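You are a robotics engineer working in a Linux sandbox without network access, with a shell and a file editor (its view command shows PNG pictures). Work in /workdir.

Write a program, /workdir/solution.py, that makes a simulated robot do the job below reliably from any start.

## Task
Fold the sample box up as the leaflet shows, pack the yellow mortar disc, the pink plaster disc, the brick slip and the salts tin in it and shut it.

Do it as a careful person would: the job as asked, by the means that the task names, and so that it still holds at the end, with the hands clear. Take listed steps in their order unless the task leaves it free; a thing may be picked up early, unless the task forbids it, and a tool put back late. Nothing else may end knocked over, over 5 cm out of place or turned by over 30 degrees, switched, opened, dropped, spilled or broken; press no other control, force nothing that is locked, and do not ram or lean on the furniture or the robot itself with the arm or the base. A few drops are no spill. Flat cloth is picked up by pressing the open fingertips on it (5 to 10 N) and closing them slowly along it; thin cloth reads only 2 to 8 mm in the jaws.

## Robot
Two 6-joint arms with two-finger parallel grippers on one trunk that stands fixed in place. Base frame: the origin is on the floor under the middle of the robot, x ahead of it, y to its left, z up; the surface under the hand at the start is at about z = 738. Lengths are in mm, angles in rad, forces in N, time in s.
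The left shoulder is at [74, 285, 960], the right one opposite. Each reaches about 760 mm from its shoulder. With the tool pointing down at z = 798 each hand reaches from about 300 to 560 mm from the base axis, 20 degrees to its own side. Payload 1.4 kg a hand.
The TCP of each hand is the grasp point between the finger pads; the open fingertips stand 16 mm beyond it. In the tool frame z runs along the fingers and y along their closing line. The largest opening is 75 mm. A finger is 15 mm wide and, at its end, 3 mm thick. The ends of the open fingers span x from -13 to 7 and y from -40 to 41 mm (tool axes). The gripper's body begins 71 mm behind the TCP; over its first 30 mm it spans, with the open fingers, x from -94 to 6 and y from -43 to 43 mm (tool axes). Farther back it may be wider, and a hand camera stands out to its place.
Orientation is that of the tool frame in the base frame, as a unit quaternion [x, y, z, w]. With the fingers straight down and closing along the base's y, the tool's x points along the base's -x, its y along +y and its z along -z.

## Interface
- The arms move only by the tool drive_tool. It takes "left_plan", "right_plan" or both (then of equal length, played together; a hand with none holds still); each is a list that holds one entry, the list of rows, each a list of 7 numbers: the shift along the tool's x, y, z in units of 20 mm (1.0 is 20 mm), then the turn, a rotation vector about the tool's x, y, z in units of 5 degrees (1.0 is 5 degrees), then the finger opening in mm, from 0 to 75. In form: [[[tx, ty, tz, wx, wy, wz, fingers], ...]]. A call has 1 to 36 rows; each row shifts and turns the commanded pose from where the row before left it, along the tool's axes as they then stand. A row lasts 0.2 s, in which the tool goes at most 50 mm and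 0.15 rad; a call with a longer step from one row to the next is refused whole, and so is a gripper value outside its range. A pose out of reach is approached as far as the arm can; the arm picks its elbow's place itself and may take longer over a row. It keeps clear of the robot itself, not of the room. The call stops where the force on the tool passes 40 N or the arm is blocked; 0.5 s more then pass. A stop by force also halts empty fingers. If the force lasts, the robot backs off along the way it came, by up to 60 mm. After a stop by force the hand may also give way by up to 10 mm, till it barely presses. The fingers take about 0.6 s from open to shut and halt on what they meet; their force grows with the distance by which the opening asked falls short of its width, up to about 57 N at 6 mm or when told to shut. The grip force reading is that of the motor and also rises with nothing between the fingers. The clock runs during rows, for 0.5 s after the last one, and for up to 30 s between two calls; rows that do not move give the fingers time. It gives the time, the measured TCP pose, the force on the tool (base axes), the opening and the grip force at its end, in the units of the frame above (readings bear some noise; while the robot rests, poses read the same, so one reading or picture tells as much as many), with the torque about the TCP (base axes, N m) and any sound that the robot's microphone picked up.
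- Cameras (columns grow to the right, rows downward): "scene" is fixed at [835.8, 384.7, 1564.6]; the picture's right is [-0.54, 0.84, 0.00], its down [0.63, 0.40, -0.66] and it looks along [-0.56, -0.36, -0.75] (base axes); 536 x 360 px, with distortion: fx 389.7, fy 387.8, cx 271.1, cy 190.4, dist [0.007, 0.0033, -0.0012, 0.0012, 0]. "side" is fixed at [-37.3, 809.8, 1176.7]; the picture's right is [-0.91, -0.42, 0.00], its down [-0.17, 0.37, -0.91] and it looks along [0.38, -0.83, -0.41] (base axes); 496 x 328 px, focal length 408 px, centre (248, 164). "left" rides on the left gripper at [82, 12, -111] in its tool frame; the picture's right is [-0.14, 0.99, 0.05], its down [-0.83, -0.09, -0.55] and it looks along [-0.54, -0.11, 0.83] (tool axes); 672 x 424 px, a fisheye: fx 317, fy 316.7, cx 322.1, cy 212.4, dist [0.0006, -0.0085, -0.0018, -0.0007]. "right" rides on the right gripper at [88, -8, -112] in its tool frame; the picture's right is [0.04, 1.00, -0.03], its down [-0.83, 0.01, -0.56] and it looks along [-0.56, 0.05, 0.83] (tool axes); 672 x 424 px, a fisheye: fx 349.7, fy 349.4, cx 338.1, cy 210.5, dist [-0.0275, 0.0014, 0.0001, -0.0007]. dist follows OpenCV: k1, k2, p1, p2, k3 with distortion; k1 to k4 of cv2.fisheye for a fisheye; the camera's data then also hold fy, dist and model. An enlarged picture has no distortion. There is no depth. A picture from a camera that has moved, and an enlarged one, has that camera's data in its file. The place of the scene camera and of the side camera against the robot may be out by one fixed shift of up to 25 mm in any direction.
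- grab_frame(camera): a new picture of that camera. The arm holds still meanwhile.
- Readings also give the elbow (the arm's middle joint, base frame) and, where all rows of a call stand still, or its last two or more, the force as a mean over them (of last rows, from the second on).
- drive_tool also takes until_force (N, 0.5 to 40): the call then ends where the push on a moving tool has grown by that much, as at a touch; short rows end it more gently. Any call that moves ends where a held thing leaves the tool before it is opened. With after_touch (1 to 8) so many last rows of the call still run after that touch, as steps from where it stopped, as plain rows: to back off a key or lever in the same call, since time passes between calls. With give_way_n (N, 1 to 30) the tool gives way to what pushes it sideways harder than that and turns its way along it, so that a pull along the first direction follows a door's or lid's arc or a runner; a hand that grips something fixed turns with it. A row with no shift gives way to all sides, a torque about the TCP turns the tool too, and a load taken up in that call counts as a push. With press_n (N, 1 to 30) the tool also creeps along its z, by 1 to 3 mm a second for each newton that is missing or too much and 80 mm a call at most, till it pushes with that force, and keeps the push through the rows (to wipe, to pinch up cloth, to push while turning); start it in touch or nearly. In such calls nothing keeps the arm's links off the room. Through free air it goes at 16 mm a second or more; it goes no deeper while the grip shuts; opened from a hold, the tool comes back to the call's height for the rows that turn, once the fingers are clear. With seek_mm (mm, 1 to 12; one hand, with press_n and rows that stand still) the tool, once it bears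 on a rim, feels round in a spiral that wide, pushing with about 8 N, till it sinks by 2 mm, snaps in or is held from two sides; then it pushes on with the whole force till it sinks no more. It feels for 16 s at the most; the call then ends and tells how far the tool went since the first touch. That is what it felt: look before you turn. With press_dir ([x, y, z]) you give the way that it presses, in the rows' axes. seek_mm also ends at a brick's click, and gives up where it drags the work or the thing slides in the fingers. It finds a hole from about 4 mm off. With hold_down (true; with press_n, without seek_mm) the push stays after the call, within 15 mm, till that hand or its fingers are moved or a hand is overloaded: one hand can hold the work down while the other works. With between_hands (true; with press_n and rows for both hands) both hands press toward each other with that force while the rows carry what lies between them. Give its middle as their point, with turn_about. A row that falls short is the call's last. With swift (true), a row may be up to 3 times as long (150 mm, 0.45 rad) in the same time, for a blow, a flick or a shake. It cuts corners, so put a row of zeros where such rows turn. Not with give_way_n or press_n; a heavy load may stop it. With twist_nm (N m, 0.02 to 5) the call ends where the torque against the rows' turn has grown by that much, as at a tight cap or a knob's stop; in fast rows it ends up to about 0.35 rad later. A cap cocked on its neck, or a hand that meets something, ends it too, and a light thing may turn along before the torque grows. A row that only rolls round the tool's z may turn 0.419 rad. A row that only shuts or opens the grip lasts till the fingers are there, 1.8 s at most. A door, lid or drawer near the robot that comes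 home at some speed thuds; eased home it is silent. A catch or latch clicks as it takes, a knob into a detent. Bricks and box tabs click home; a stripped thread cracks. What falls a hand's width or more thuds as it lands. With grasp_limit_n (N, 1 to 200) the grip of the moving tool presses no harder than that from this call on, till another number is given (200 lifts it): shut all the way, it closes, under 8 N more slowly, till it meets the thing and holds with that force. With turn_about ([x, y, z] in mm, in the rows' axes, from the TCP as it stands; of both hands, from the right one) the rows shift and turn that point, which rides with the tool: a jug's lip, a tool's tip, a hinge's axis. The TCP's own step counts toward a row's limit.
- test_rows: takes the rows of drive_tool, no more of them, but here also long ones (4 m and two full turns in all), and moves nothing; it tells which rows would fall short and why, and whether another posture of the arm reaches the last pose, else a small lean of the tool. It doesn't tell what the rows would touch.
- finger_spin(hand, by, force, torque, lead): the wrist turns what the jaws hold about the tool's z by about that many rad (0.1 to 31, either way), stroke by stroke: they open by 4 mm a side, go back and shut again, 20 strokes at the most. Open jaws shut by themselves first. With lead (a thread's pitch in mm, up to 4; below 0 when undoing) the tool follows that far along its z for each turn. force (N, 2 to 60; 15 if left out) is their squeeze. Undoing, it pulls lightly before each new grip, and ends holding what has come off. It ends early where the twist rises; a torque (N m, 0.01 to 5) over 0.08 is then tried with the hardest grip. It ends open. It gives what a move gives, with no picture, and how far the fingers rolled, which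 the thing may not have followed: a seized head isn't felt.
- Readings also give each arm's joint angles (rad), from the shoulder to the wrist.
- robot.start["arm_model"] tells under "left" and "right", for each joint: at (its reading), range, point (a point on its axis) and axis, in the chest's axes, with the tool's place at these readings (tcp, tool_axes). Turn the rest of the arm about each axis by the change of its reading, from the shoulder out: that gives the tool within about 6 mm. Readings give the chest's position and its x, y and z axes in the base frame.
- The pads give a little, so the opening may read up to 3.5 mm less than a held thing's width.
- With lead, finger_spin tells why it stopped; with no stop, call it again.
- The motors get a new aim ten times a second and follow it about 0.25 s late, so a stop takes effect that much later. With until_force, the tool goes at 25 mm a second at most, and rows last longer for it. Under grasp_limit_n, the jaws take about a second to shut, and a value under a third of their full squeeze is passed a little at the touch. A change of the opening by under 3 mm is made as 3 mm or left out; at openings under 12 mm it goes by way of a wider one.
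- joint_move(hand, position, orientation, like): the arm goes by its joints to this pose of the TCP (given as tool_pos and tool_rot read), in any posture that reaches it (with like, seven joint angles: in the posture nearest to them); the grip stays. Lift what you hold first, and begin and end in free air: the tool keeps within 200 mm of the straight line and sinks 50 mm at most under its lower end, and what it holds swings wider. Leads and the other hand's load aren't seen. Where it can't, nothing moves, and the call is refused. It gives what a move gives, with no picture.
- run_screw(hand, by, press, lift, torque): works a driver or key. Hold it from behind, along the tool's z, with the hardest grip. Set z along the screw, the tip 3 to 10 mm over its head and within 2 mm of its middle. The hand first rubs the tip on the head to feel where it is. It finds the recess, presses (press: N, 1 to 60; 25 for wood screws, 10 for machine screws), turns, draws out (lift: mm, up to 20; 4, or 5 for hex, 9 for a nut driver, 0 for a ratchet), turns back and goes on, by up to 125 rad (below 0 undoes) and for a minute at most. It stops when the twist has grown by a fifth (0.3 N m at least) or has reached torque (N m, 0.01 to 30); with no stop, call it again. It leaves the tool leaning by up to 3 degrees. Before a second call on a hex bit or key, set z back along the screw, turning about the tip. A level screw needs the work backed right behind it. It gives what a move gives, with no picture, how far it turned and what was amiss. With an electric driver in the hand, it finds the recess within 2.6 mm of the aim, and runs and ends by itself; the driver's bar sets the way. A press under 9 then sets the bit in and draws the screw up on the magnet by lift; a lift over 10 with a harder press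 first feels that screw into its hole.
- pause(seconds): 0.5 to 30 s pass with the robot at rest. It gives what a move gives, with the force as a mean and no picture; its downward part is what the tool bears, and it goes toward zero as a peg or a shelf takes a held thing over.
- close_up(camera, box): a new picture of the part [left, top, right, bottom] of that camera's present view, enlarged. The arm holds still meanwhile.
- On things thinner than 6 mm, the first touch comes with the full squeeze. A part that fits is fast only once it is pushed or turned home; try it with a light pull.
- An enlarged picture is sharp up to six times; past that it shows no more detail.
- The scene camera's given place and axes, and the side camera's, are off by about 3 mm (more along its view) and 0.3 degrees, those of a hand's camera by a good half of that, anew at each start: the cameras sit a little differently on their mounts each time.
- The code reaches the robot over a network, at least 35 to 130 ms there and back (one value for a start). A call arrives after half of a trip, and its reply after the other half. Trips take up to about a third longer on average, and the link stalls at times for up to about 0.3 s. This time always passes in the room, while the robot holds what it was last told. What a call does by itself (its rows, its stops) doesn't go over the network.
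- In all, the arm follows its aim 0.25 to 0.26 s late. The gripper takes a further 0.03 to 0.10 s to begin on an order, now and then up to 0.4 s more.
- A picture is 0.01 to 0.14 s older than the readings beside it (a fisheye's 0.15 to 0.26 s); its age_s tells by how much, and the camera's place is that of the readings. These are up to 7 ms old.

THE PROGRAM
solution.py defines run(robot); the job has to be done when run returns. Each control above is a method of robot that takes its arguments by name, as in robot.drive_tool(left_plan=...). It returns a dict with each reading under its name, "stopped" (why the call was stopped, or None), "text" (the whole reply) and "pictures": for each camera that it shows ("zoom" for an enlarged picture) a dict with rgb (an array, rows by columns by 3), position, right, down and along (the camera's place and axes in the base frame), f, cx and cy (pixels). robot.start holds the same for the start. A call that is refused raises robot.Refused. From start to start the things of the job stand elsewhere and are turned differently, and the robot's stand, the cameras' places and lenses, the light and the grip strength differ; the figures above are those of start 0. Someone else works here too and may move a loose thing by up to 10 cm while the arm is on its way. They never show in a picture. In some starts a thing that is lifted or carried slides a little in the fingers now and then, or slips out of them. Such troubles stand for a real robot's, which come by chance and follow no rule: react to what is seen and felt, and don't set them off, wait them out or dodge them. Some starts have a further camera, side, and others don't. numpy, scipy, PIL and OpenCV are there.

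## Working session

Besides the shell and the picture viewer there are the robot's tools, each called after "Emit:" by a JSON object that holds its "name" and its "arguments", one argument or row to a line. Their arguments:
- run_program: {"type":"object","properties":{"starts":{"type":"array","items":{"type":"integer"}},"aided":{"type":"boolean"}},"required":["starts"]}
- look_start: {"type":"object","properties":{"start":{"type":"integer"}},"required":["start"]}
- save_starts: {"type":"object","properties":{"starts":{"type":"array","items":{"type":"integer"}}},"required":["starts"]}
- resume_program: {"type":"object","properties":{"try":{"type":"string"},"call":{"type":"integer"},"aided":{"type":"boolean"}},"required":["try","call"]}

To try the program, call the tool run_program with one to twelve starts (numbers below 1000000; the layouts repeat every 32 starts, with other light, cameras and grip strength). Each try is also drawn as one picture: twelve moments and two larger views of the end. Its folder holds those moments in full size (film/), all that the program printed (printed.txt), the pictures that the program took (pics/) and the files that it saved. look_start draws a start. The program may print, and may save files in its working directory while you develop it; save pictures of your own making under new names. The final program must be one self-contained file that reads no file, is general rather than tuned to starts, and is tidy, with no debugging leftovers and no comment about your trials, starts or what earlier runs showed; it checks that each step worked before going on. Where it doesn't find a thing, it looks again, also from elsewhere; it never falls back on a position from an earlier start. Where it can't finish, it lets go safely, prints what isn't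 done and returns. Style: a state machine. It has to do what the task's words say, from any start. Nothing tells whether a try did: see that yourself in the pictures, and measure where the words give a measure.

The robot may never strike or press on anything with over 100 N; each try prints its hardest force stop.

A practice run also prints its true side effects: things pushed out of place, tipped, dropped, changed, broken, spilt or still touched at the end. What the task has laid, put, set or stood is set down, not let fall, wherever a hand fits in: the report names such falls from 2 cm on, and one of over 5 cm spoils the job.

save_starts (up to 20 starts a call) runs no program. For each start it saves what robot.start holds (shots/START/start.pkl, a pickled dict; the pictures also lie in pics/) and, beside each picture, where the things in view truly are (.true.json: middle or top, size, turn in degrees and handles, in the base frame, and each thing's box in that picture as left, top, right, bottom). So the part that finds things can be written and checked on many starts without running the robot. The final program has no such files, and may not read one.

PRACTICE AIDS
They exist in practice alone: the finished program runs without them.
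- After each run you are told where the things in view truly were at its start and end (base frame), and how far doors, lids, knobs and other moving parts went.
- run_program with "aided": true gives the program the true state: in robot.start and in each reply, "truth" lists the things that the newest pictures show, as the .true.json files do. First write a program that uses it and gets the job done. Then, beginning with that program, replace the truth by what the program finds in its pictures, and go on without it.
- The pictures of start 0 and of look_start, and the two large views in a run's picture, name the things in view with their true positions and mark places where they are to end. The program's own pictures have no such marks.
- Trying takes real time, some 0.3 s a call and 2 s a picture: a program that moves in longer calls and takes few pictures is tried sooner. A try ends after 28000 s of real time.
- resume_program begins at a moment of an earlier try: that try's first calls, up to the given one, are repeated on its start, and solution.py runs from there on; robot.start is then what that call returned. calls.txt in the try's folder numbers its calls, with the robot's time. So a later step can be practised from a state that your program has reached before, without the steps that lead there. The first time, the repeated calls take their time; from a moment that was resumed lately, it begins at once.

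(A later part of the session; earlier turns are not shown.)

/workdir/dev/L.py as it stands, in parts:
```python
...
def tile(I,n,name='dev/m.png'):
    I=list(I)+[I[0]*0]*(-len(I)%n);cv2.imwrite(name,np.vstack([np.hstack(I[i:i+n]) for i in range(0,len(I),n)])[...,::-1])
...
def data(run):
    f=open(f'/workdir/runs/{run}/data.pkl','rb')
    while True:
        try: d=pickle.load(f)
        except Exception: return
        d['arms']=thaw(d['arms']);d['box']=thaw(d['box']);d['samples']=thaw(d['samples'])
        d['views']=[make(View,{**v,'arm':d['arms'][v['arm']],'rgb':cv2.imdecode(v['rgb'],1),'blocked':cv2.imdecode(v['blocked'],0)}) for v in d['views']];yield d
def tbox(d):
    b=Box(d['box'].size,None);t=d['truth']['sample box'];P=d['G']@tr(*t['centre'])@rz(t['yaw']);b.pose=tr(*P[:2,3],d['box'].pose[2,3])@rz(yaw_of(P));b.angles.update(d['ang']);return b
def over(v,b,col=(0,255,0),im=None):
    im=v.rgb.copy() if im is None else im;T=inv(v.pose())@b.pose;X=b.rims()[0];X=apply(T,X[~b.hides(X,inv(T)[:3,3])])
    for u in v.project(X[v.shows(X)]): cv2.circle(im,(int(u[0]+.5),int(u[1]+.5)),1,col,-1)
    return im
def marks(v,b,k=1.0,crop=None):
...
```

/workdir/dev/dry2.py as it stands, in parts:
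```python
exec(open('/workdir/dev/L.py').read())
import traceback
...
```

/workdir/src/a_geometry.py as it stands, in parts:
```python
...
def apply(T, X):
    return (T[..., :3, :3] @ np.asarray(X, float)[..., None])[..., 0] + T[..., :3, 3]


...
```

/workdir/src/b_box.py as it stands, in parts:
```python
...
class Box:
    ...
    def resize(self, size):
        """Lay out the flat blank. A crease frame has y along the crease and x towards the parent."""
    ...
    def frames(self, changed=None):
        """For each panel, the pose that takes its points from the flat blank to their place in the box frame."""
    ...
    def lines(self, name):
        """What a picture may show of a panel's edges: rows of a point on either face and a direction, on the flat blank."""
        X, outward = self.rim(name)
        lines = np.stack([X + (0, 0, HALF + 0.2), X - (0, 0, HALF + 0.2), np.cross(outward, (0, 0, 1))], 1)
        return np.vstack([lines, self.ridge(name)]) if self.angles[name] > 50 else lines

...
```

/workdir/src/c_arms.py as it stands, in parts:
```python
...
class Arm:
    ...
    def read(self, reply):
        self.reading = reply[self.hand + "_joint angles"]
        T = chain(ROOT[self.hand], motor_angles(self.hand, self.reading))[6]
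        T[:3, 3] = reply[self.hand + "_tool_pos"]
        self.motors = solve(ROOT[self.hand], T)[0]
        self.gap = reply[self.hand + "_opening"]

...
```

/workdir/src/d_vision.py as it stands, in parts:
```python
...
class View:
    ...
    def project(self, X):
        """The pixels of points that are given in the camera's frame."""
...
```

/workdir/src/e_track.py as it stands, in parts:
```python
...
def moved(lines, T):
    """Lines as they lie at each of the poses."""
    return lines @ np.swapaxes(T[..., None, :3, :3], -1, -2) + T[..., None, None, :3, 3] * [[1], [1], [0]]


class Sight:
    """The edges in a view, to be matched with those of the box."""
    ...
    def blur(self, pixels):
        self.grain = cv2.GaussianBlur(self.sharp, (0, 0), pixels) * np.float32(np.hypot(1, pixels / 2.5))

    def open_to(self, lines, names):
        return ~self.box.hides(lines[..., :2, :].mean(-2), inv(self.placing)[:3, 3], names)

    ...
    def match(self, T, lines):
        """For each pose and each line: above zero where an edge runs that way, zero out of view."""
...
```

```bash
cd /workdir && python3 - <<'E'
import re
s=open('dev/L.py').read()
s=s[:s.index('def over(')]+'''def marks(v,b,k=1.0):
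    s=Sight(v,b);im=cv2.resize(v.rgb,None,fx=k,fy=k,interpolation=cv2.INTER_CUBIC);s.blur(.7)
    for n,T in b.frames().items():
        L=b.lines(n)
        if not len(L): continue
        m=s.match(T[None],L)[0]*s.open_to(moved(L,T),b.panels)
        for u,q in zip((v.project(apply(s.placing@T,L[:,0]))+.5)*k,m):
            if q: cv2.circle(im,(int(u[0]),int(u[1])),1,(0,255,0) if q>.3 else (255,255,0) if q>0 else (255,0,0),-1)
    return im
'''
open('dev/L.py','w').write(s)
E
cat > dev/t.py <<'E'
exec(open('dev/L.py').read())
I=[]
for r,n in (('069_start2',613),('069_start1',619),('069_start1',125)):
    d=[d for d in data(r) if d['kind']=='track' and d['n']==n][0]
    I+=[marks(v,tbox(d),.9) for v in d['views']]
tile(I,2)
E
python3 dev/t.py; grep -n -B12 -A3 LOST runs/069_start1/log.txt | cut -c1-150; grep -n -B12 -A3 LOST runs/069_start4/log.txt | cut -c1-150
```

```text
23-104 samples salts [ 271. -144.]/[ 272. -146.]
24-105  transfer+2 r[-162 -298    4] e[-2  1 -1] o66 
25-106  transfer+3 r[-162 -298    3] e[-2  1 -1] o48 
26-107  transfer+7 r[  18 -593   24] e[-3  2 -4] o48 
27-108  transfer+8 r[  18 -595    3] e[-2  1 -2] o48 
28-109  transfer+14 r[  17 -595    0] e[-3  1 -5] o59 
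29-110  rise+6 r[  18 -595   78] e[-2  1 -2] o59 
30-115 track [340. 187.] 17 q0.47/378 | 
31-116  take_hold+5 l[-3 60  0] e[-3  0 -1] o0 
32-118  slide+5 l[   5 -205    0] e[-1 17 -1] o0  box[   3. -249.   -4.]
33-119  slide+7 l[   4 -209    0] e[-2 13 -2] o0  box[   3. -251.   -5.]
34-120  rise+6 l[   6 -222   78] e[ 0  0 -1] o0  box[   3. -251.   -5.]
35:125 LOST [401.  -1.] 17 q0.13/528 |  box[ -2. -54.  -5.]
36-125 CHEAT {}
37-130 track [414. -53.] 12 q0.54/400 | 
38-131  take_hold+5 l[-4 61  0] e[-4  1 -1] o0 
28-99 samples salts [429. -85.]/[429. -86.]
29-100  transfer+2 r[   4 -410   -2] e[-3  1 -2] o66 
30-101  transfer+3 r[   5 -410   -2] e[-2  0 -3] o49 
31-102  transfer+7 r[ -87 -512   19] e[-2  1 -4] o49 
32-103  transfer+8 r[ -87 -515   -3] e[-2  0 -3] o49 
33-104  transfer+14 r[ -91 -514   -2] e[-6  1 -2] o60 
34-105  rise+6 r[ -85 -513   71] e[ 0  2 -3] o60 
35-110 track [365. 320.] 8 q0.50/219 | 
36-111  take_hold+5 l[ 0 62  1] e[ 0  2 -1] o0 
37-113  slide+5 l[  22 -282    1] e[ 1 15  0] o0  box[  13. -321.   -8.]
38-114  slide+7 l[  21 -292    1] e[-1  5  0] o0  box[  13. -322.   -8.]
39-115  rise+6 l[  23 -295   73] e[ 2  2 -1] o0  box[  13. -322.   -8.]
40:120 LOST [416.  75.] 8 q0.05/514 |  box[ -2. -73.  -8.]
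41-120 CHEAT {}
42-124 samples salts [ 353. -216.]/[ 351. -216.]
43-128 samples salts [ 353. -215.]/[ 351. -216.]
```

View /workdir/dev/m.png

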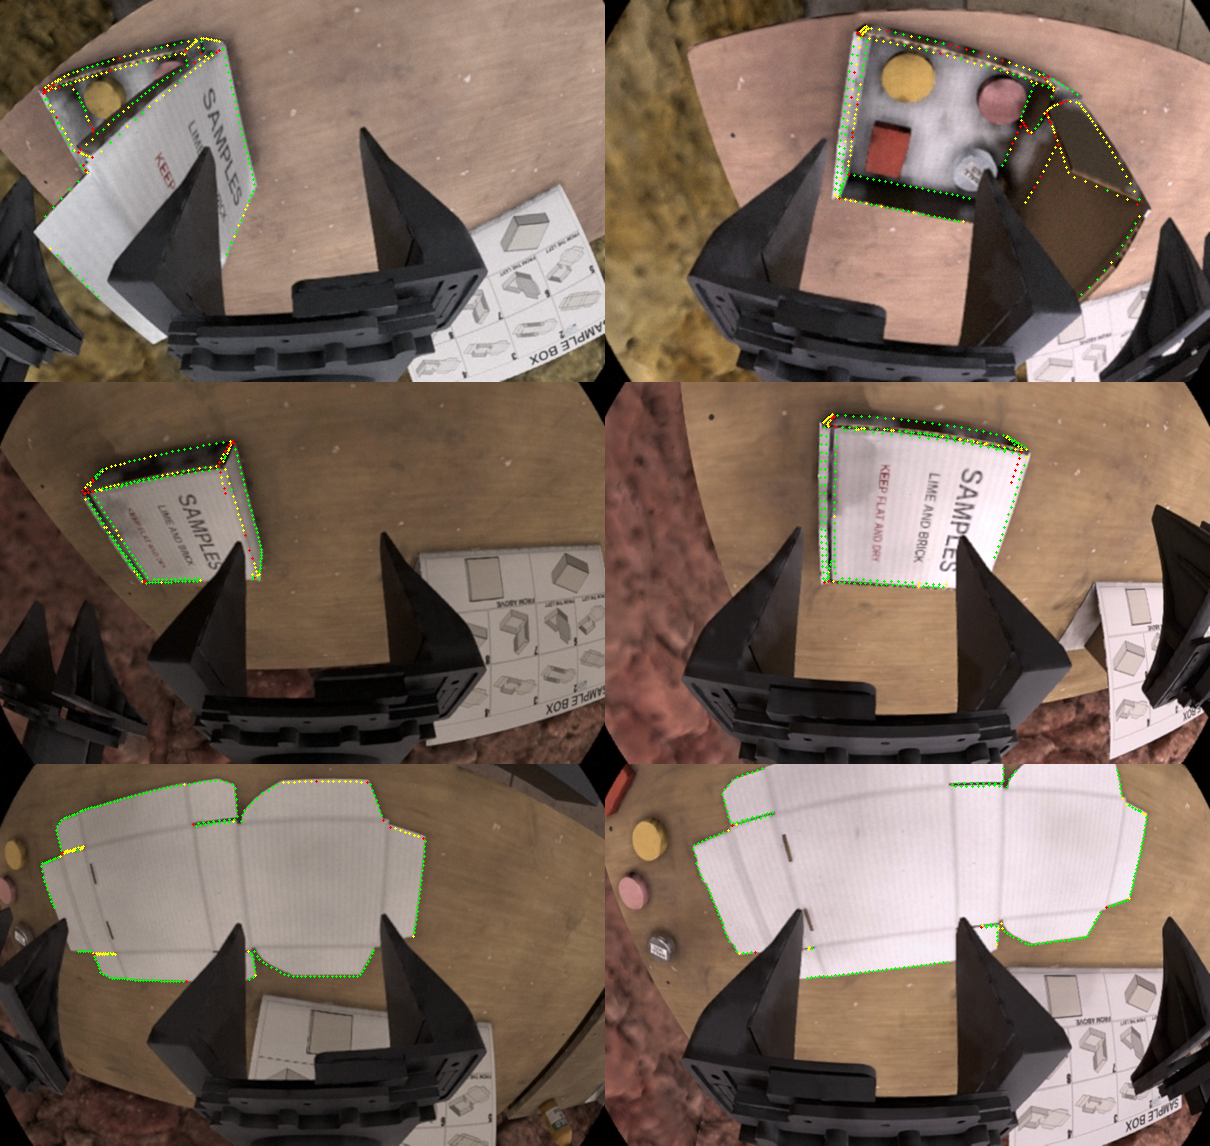

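```bash
cd /workdir && for s in 0 1 2 3 4 6; do grep -A1 -h "slide+5" runs/069_start$s/log.txt | grep "slide+7" | cut -c1-100|head -2;grep -B1 -h "slide+5" runs/069_start$s/log.txt | grep take_hold | cut -c1-60|head -2; done; echo; sed -n '/=== wings/,/=== line_up/p' runs/069_start6/log.txt | grep -vE "leave_hold|pinch_up|let_go|rise" | cut -c1-130 | awk '/swing_over/{l=$0;c++;next}{if(l){print l, "x"c;l="";c=0};print}'; echo; grep -B4 -A7 '!! wings' runs/069_start2/log.txt | cut -c1-140; echo; grep -B7 -A0 '!! sides' runs/069_start3/log.txt | cut -c1-140; grep -B22 -A0 'CHEAT' runs/069_start6/log.txt | head -24| grep -E "feR|===|plan" | cut -c1-140; grep -h "track.*side" runs/069_start4/log.txt | head -3 | cut -c1-150
```

```text
100  slide+7 l[9 0 1] e[-4  9 -1] o0  box[ 11. -49.  -1.]
149  slide+7 l[-159   79   26] e[ 0  3 -1] o30  box[-62.  68.  -5.]
98  take_hold+5 l[-2 60 -1] e[-2  0 -2] o0 
147  take_hold+3 l[-99   4  24] e[-2  4 -4] o2 sideL=90
119  slide+7 l[   4 -209    0] e[-2 13 -2] o0  box[   3. -251.   -5.]
133  slide+7 l[ -2 138   0] e[ 2  0 -1] o0  box[-1. 68. -0.]
116  take_hold+5 l[-3 60  0] e[-3  0 -1] o0 
131  take_hold+5 l[-4 61  0] e[-4  1 -1] o0 
89  slide+7 l[11 18  2] e[-3  1  0] o0  box[ 13. -33.  -0.]
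175  slide+7 l[137 -38  22] e[-1 -1 -1] o30  box[ 41. -76.  -2.]
87  take_hold+5 l[-2 58  0] e[-2 -2 -2] o0 
173  take_hold+3 l[91 43 23] e[-1 -2 -1] o2 sideR=90
122  slide+7 l[ 121 -263    1] e[-7 24 -2] o0  box[  54. -260.   -8.]
136  slide+7 l[-6 88  0] e[ 1  4 -1] o0  box[-4. 24. -0.]
119  take_hold+5 l[48 61  1] e[-2  1 -2] o0 
134  take_hold+5 l[-2 61 -1] e[-2  1 -2] o0 
114  slide+7 l[  21 -292    1] e[-1  5  0] o0  box[  13. -322.   -8.]
142  slide+7 l[ -9 160   1] e[ 4 -3  0] o0  box[-6. 92.  1.]
111  take_hold+5 l[ 0 62  1] e[ 0  2 -1] o0 
140  take_hold+5 l[-2 62  1] e[-2  2  0] o0 
155  slide+7 l[ 123 -116   22] e[-2  3 -4] o30  box[ 34. -76. -25.]
209  slide+7 l[-64 -49  24] e[-1  0 -1] o30  box[ 32. -46.   2.]
153  take_hold+3 l[94  1 21] e[-2  1 -4] o2 sideR=90 box[-3.
207  take_hold+3 l[-99  -1  23] e[-3 -1 -2] o2 sideL=91 box[

404 === wings t=822 real=751
404 plan -0.6 left [490. -50.] 10 MOVE 8s
408 samples salts [ 454. -176.]/[ 456. -175.]
409  transfer+2 r[  33 -235    2] e[-3 -2 -2] o66 
410  transfer+3 r[  33 -235    1] e[-3 -2 -3] o50 
411  transfer+7 r[ 183 -281   22] e[-3 -2 -5] o50 
412  transfer+8 r[ 183 -284    1] e[-4 -2 -3] o50 
413  transfer+14 r[ 183 -284   -1] e[-5 -2 -5] o61 
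419 track [416.  52.] 1 q0.38/365 | 
420  take_hold+3 r[-98  -4  20] e[-2 -4 -5] o2 
421  slide+5 r[ -25 -124   21] e[-3 -6 -4] o2  box[  71. -105.   10.]
422  slide+7 r[ -26 -123   21] e[-5 -5 -4] o30  box[  71. -105.   10.]
430 track [486. -52.] 10 q0.51/225 front:88/90(36) sideL:92/90(25) sideR:92(26) | 
430 plan 1.9 left [486. -52.] 10 here 0s
435 track [487. -52.] 10 q0.34/361 | 
436  take_hold+5 r[-20 168   2] e[-5  1 -3] o0 lid=0
455  swing_over+19 l[-54 283  12] e[ 5 -1  0] o75 wingL=161 x12
457  fold_flange+12 l[-109  285   74] e[-2  1 -1] o75 wingL=96
464 track [483. -55.] 8 q0.30/782 wingL:96/96(20) | 
464 === wings t=945 real=860
464 plan 0.6 left [430. -75.] 10 MOVE 10s
!! wings: the left hand fell short of its way
466 === recover t=964 real=877
478 track [483. -55.] 8 q0.27/826 wingR:0(29) | 
478 === wings t=978 real=888
478 plan 0.6 left [430. -75.] 10 MOVE 10s
482 samples brick [ 351. -202.]/[ 355. -204.]
483  transfer+2 l[-152 -130    3] e[-3  1 -3] o60 
484  transfer+3 l[-152 -131    1] e[-3  1 -4] o44 
485  transfer+7 l[-173 -131   26] e[-263 -182  -54] o44 
!! wings: the left hand fell short of its way
485 === recover t=1005 real=912
496 track [483. -55.] 8 q0.28/827 wingR:0(28) | 
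496 === wings t=1018 real=922
496 plan 0.6 left [430. -75.] 10 MOVE 10s
500 samples brick [ 347. -194.]/[ 350. -199.]
504 samples brick [ 347. -193.]/[ 350. -199.]
505  transfer+2 l[-154 -121    5] e[-1  1 -1] o59 
506  transfer+3 l[-154 -120    2] e[ 0  2 -4] o44 
508  transfer+7 l[154  88  39] e[ -6   4 -10] o44 
509  transfer+8 l[161  84   4] e[-2  2 -2] o44 
510  transfer+14 l[162  84   3] e[ 0  1 -3] o55 
516 track [480. -56.] 7 q0.31/514 | 
517  take_hold+3 r[-99  -1  22] e[-3 -1 -3] o2 
518  slide+5 r[-153  -18   22] e[-2 -2 -3] o2  box[-55. -14.   2.]
519  slide+7 r[-152  -20   22] e[-2 -3 -3] o30  box[-55. -14.   2.]
525 track [426. -79.] 9 q0.44/317 front:90/90(33) sideL:90/90(30) sideR:94/91(29) | 
525 plan 2.0 left [426. -79.] 9 here 1s
530 track [426. -79.] 9 q0.31/439 | 
531  take_hold+5 r[-13 167   1] e[-3  0 -3] o0 
556  swing_over+19 l[  4 304   1] e[-52  19   5] o75 wingR=82 box[7. 3. 3.] x11
558  fold_flange+12 l[106 283  73] e[-1 -1 -2] o75 wingR=65 box[7. 3. 3.]
567 track [431. -75.] 12 q0.28/785 wingR:70(23) | 
567 === wings t=1170 real=1060
567 plan 2.0 left [431. -75.] 12 here 1s
572 track [430. -75.] 12 q0.25/460 | 
573  take_hold+5 r[-12 169   1] e[-2  1 -3] o0 
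574  fold_flange+8 l[107 285  61] e[-1  1 -4] o75 
584  swing_over+19 l[ 53 289   3] e[-3  5  3] o75  x10
586  fold_flange+12 l[108 285  74] e[ 1  2 -1] o75 wingR=104
593 track [431. -74.] 12 q0.27/791 wingR:106/104(29) | 
593 === wings t=1219 real=1102
593 === line_up t=1219 real=1102

436 track [ 439. -126.] -2 q0.31/733 wingL:102/102(18) | 
436 === wings t=910 real=877
436 plan 0.9 left [ 439. -126.] -2 here 0s
441 track [ 448. -127.] -2 q0.24/479 |  box[-6.  1.  0.]
!! wings: the box isn't where it was
441 === recover t=919 real=883
442  let_go+6 l[102 269  61] e[ 1 -1 -2] o64  box[-6.  1.  0.]
443  rise+6 l[101 269  93] e[ 0 -1 -1] o64  box[-6.  1.  0.]
444  let_go+6 r[-19 170  65] e[ 0 -3 -3] o0  box[-6.  1.  0.]
445  rise+6 r[-18 169 106] e[ 1 -3 -2] o0  box[-6.  1.  0.]
452 track [ 440. -127.] -2 q0.29/787 wingR:4(26) | 
452 === wings t=933 real=893

207  pinch_up+20 l[125  17   6] e[-2 -1 -2] o75 
208  pinch_up+8 l[110  18  -2] e[-1  0 -2] o69 
209  pinch_up+10 l[107  17  -1] e[ 0 -1 -1] o59 
210  pinch_up+15 l[97 17  1] e[ 0 -1 -2] o56 sideR=12
211  pinch_up+15 l[102  16   1] e[ 5 -2 -1] o46 sideR=20
212  pinch_up+15 l[107  14  11] e[13 -3  7] o33 sideR=44
213  pinch_up+18 l[101  14   8] e[0 0 0] o75 sideR=18
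!! sides: stopped in row 3 (right hand): the force on the tool passed its limit at 41 N (the readings are from after the stop); the commande
131  swing_over+19 l[68 18 26] e[9 0 5] o75 sideR=136 beR=-3 feR=-3
132  swing_over+19 l[64 19 24] e[7 1 5] o75 sideR=140 beR=-9 feR=-9
133  swing_over+19 l[63 19 22] e[7 1 8] o75 sideR=143 beR=-17 feR=-17
134  swing_over+19 l[64 17 21] e[ 9 -1  9] o75 sideR=146 beR=-24 feR=-24
135  swing_over+19 l[62 17 20] e[ 7 -1  8] o75 sideR=149 beR=-35 feR=-35 box[-3.  1.  1.]
136  swing_over+19 l[59 17 13] e[ 5 -1  3] o75 sideR=160 beR=-73 feR=-74 box[-3.  1.  1.]
138  fold_flange+12 l[114  21  73] e[ 2  2 -2] o75 sideR=96 beR=-44 feR=-44 box[-3.  1.  1.]
147 track [347. 277.] 26 q0.48/464 sideR:96(30) feR:0(1) beR:-42/-44(6) | 
147 === sides t=292 real=246
147 plan 0.0 left [415. 225.] 0 MOVE 20s
152 track [347. 276.] 26 q0.39/332 feR:0/-44 | 
201 track [417.  73.] 2 q0.49/376 sideL:96/96(47) feL:-44/-45(14) beL:-46/-44(8) | 
215 track [386.  50.] 1 q0.55/371 sideL:90/90(47) | 
270 track [385.  51.] 2 q0.50/427 sideR:96/96(31) feR:-44(8) beR:-44(6) | 
```

```bash
cd /workdir && sed -n '463,467p;484,486p' runs/069_start6/calls.txt | cut -c1-600; sed -n '/^531 /,/^556 /p' runs/069_start6/log.txt | cut -c1-110
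```

```text
463 945.6 s grab_frame
464 945.7 s grab_frame
465 959.1 s drive_tool
466 963.5 s drive_tool
467 964.7 s drive_tool
484 1003.5 s drive_tool
485 1004.7 s drive_tool
486 1005.7 s drive_tool
531  take_hold+5 r[-13 167   1] e[-3  0 -3] o0 
532  pinch_up+8 l[101 286  -1] e[ 0  2 -1] o65 
533  pinch_up+10 l[ 98 284   1] e[2 0 0] o56 
534  pinch_up+15 l[ 90 285   2] e[2 1 0] o54 wingR=11
535  pinch_up+15 l[ 95 284   2] e[8 0 0] o45 wingR=19
536  pinch_up+15 l[ 79 287  -4] e[-6  3 -9] o6 wingR=14
537  pinch_up+18 l[ 87 286   7] e[-1  2 -1] o75 
538  pinch_up+20 l[118 285   8] e[0 1 0] o75 
539  pinch_up+8 l[101 285  -1] e[ 0  1 -2] o66 
540  pinch_up+10 l[ 97 284   0] e[0 1 0] o54 
541  pinch_up+15 l[ 90 285   2] e[2 1 0] o53 wingR=25
542  pinch_up+15 l[ 96 284   3] e[8 0 0] o42 wingR=32
543  pinch_up+15 l[ 99 283  14] e[13 -1 10] o30 wingR=61
544  pinch_up+18 l[ 87 285   7] e[ 0  1 -1] o75 wingR=28
545  pinch_up+20 l[117 285   7] e[-1  1 -1] o75 
546  swing_over+4 l[131 287   1] e[-5  2  3] o75 wingR=31
547  swing_over+19 l[114 286  18] e[-16   2   5] o75 wingR=62
548  swing_over+19 l[ 98 287  24] e[-9  3 -7] o75 wingR=83
549  swing_over+19 l[ 93 284  32] e[ 7  1 -4] o75 lid=3 wingR=91
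550  swing_over+19 l[ 92 285  32] e[13  1 -3] o75 wingR=93
551  swing_over+19 l[ 90 285  32] e[ 9  1 -3] o75 wingR=95
552  swing_over+19 l[ 82 289  28] e[ 3  5 -6] o75 lid=1 wingR=104 box[5. 3. 2.]
553  swing_over+19 l[ 76 291  24] e[ 6  7 -5] o75 wingR=112 box[6. 3. 2.]
554  swing_over+19 l[ 74 291  23] e[10  7 -1] o75 wingR=117 box[6. 3. 2.]
555  swing_over+19 l[ 52 291  15] e[-10   7  -5] o75 wingR=159 box[7. 3. 3.]
556  swing_over+19 l[  4 304   1] e[-52  19   5] o75 wingR=82 box[7. 3. 3.]
```

```bash
cd /workdir && cat dev/ed.py dev/dry2.py dev/fake.py | head -90; grep -h "samples.*None" runs/069_*/log.txt runs/068_*/log.txt | cut -c1-200 | head
```

```text
import glob
def F(k): return glob.glob(f'/workdir/src/{k}_*.py')[0] if len(k)==1 else k
def sub(k,a,b):
    f=F(k);s=open(f).read();assert a in s,(f,a);open(f,'w').write(s.replace(a,b,1))
def span(k,a,b,new):
    """replace from the start of a up to (not including) b"""
    f=F(k);s=open(f).read();i=s.index(a);j=s.index(b,i+1) if b else len(s);open(f,'w').write(s[:i]+new+s[j:])
exec(open('/workdir/dev/L.py').read())
import traceback
REST={'side':95,'front ear':88,'back ear':88,'wing':97,'back':28,'lid':-30,'flap':55}
class Fake:
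    class Refused(Exception): pass
    def __init__(s,n): s.start=start(n)
class Dry(Job):
    rows=0;calls=0;pics=0
    def call(s,name,**kw): s.calls+=1;return {'stopped':None,'text':''}
    def play(s,tracks,**kw):
        Job.play(s,tracks,**kw);f=sys._getframe(2).f_code.co_name;s.heard+='click click';s.rows+=len([*tracks.values()][0].joints)
        for h in tracks:
            a=s.arms[h];a.motors=a.aim-a.zero;a.gap=a.opening or {'pinch_up':60,'transfer':48,'roll_front':9}.get(f,0)
    def look(s,hands=HANDS): s.pics+=len(hands);return []
    def track(s,v,names,reach):
        for n in names:
            w=[*s.tries][-1]
            if n in w or 'creasing' in w: s.box.angles[n]=REST.get(n.rstrip('LR'),90)
            elif 'ear' in n and 'side' in w: s.box.angles[n]=-38
        return True
    def samples_in(s,v,names,m,r): return {n:s.samples[n] for n in names}
    def slide(s,p,*a): Job.slide(s,p,*a);P=s.box.pose;s.out.append(f'{"D" if s.box.walls() else "FLAT"}{p.work.hand[0]}{P[0,3]:.0f},{P[1,3]:.0f},{yaw_of(P):.0f}')
    def where(s,h,point=TIP): return apply(s.aimed(h),point)
    def transfer(s,n,g,w,goal): s.out.append(n[:2]+g.hand[0]+f'{np.degrees(np.arccos(-g.pose[2,2])):.0f}');Job.transfer(s,n,g,w,goal)
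    def draw_near(s,n):
        s.out.append('RAKE'+n[:2]);Job.draw_near(s,n)
    def seek(s,n):
        h=min(HANDS,key=lambda h:s.aimed(h)[2,3]);p=apply(s.box.pose@s.aimed(h),TIP);S=s.samples[n];P=S.pose.copy();P[:2,3]=p[:2];s.samples[n]=S._replace(pose=P)
    def find_all(s):
        s.park();T=truth0(s.no);b=T['sample box'];k=b['size'][0]/193
        s.box=Box([b['size'][0],b['size'][1],53*k,9,2.5],tr(*b['centre'])@rz(b['yaw']))
        tb=Table.__new__(Table);tb.z=b['centre'][2]-1.5;tb.edges=np.array([[1,0,195.],[0,1,-560.]]);l=T.get('leaflet',{'centre':[720,150,0],'yaw':0,'size':[193,420]})
        Y=apply(inv(tr(*l['centre'][:2])@rz(l['yaw'])),level_grid(tb.XS,tb.YS,0.));h=np.array(l['size'][:2])/2;tb.free=np.maximum(block_distance(Y[...,:2],-h,h),0);s.table=tb
        for n in TINTS:
            t=T[n];s.samples[n]=Sample(tr(*t['centre'][:2],tb.z+SAMPLE_HEIGHT)@rz(t['yaw']*(n==BRICK)),np.array(t['size'][:2])/2*(n==BRICK),t['size'][0]/2*(n!=BRICK))
        f=glob.glob(f'/workdir/runs/*_start{s.no}/table.pkl')
for n in sys.argv[1:]:
    j=Dry(Fake(int(n)));j.no=int(n);j.out=[];t=time.time()
    try:
        while j.state!='done': j.out.append(j.state[:2].upper());j.state=getattr(j,j.state)()
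    except Exception as e: print(repr(e),[f'{f.name}:{f.lineno}' for f in traceback.extract_tb(e.__traceback__)][1:])
    pickle.dump(freeze({k:v for k,v in j.__dict__.items() if k!="robot"}),open(f"/tmp/dry{n}.pkl","wb"))
    print(n,f'{time.time()-t:.0f}s rows{j.rows} calls{j.calls} pics{j.pics}',*j.out,flush=True)
import sys,pickle,json,glob,runpy,numpy as np
M=runpy.run_path('/workdir/solution.py')
class Fake:
    class Refused(Exception): pass
    def __init__(s,n):
        s.start=pickle.load(open(f'/workdir/shots/{n}/start.pkl','rb'));s.start['truth']=[t for f in glob.glob(f'/workdir/shots/{n}/**/*.true.json',recursive=True) for t in json.load(open(f))['things']];s.st=dict(s.start)
        s.cmd={h:M['chain'](M['ROOT'][h],M['motor_angles'](h,s.st[h+'_joint angles']))[6] for h in M['HANDS']}
    def drive_tool(s,**kw):
        for h in s.cmd:
            for r in kw.get(h+'_plan',[[]])[0]:
                assert np.linalg.norm(r[:3])*20<=50 and np.linalg.norm(r[3:6])*5<=8.59 and 0<=r[6]<=75,r
                s.cmd[h]=s.cmd[h]@M['rigid'](np.array(r[:6])*[20,20,20,5,5,5]);s.st[h+'_opening']=r[6]
            q=M['solve'](M['ROOT'][h],s.cmd[h])[0];k=1 if h=='right' else -1
            s.st[h+'_tool_pos']=list(s.cmd[h][:3,3]);s.st[h+'_joint angles']=np.radians([k*q[0],q[1],0,q[2]+90,q[3],90-k*q[4],k*q[5]])
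        return dict(s.st)
    def pause(s,**kw): return dict(s.st)
    grab_frame=pause
import os;os.chdir('/tmp')
for n in sys.argv[1:]: M['run'](Fake(n))
241 samples pink  None/[600. -31.]
```

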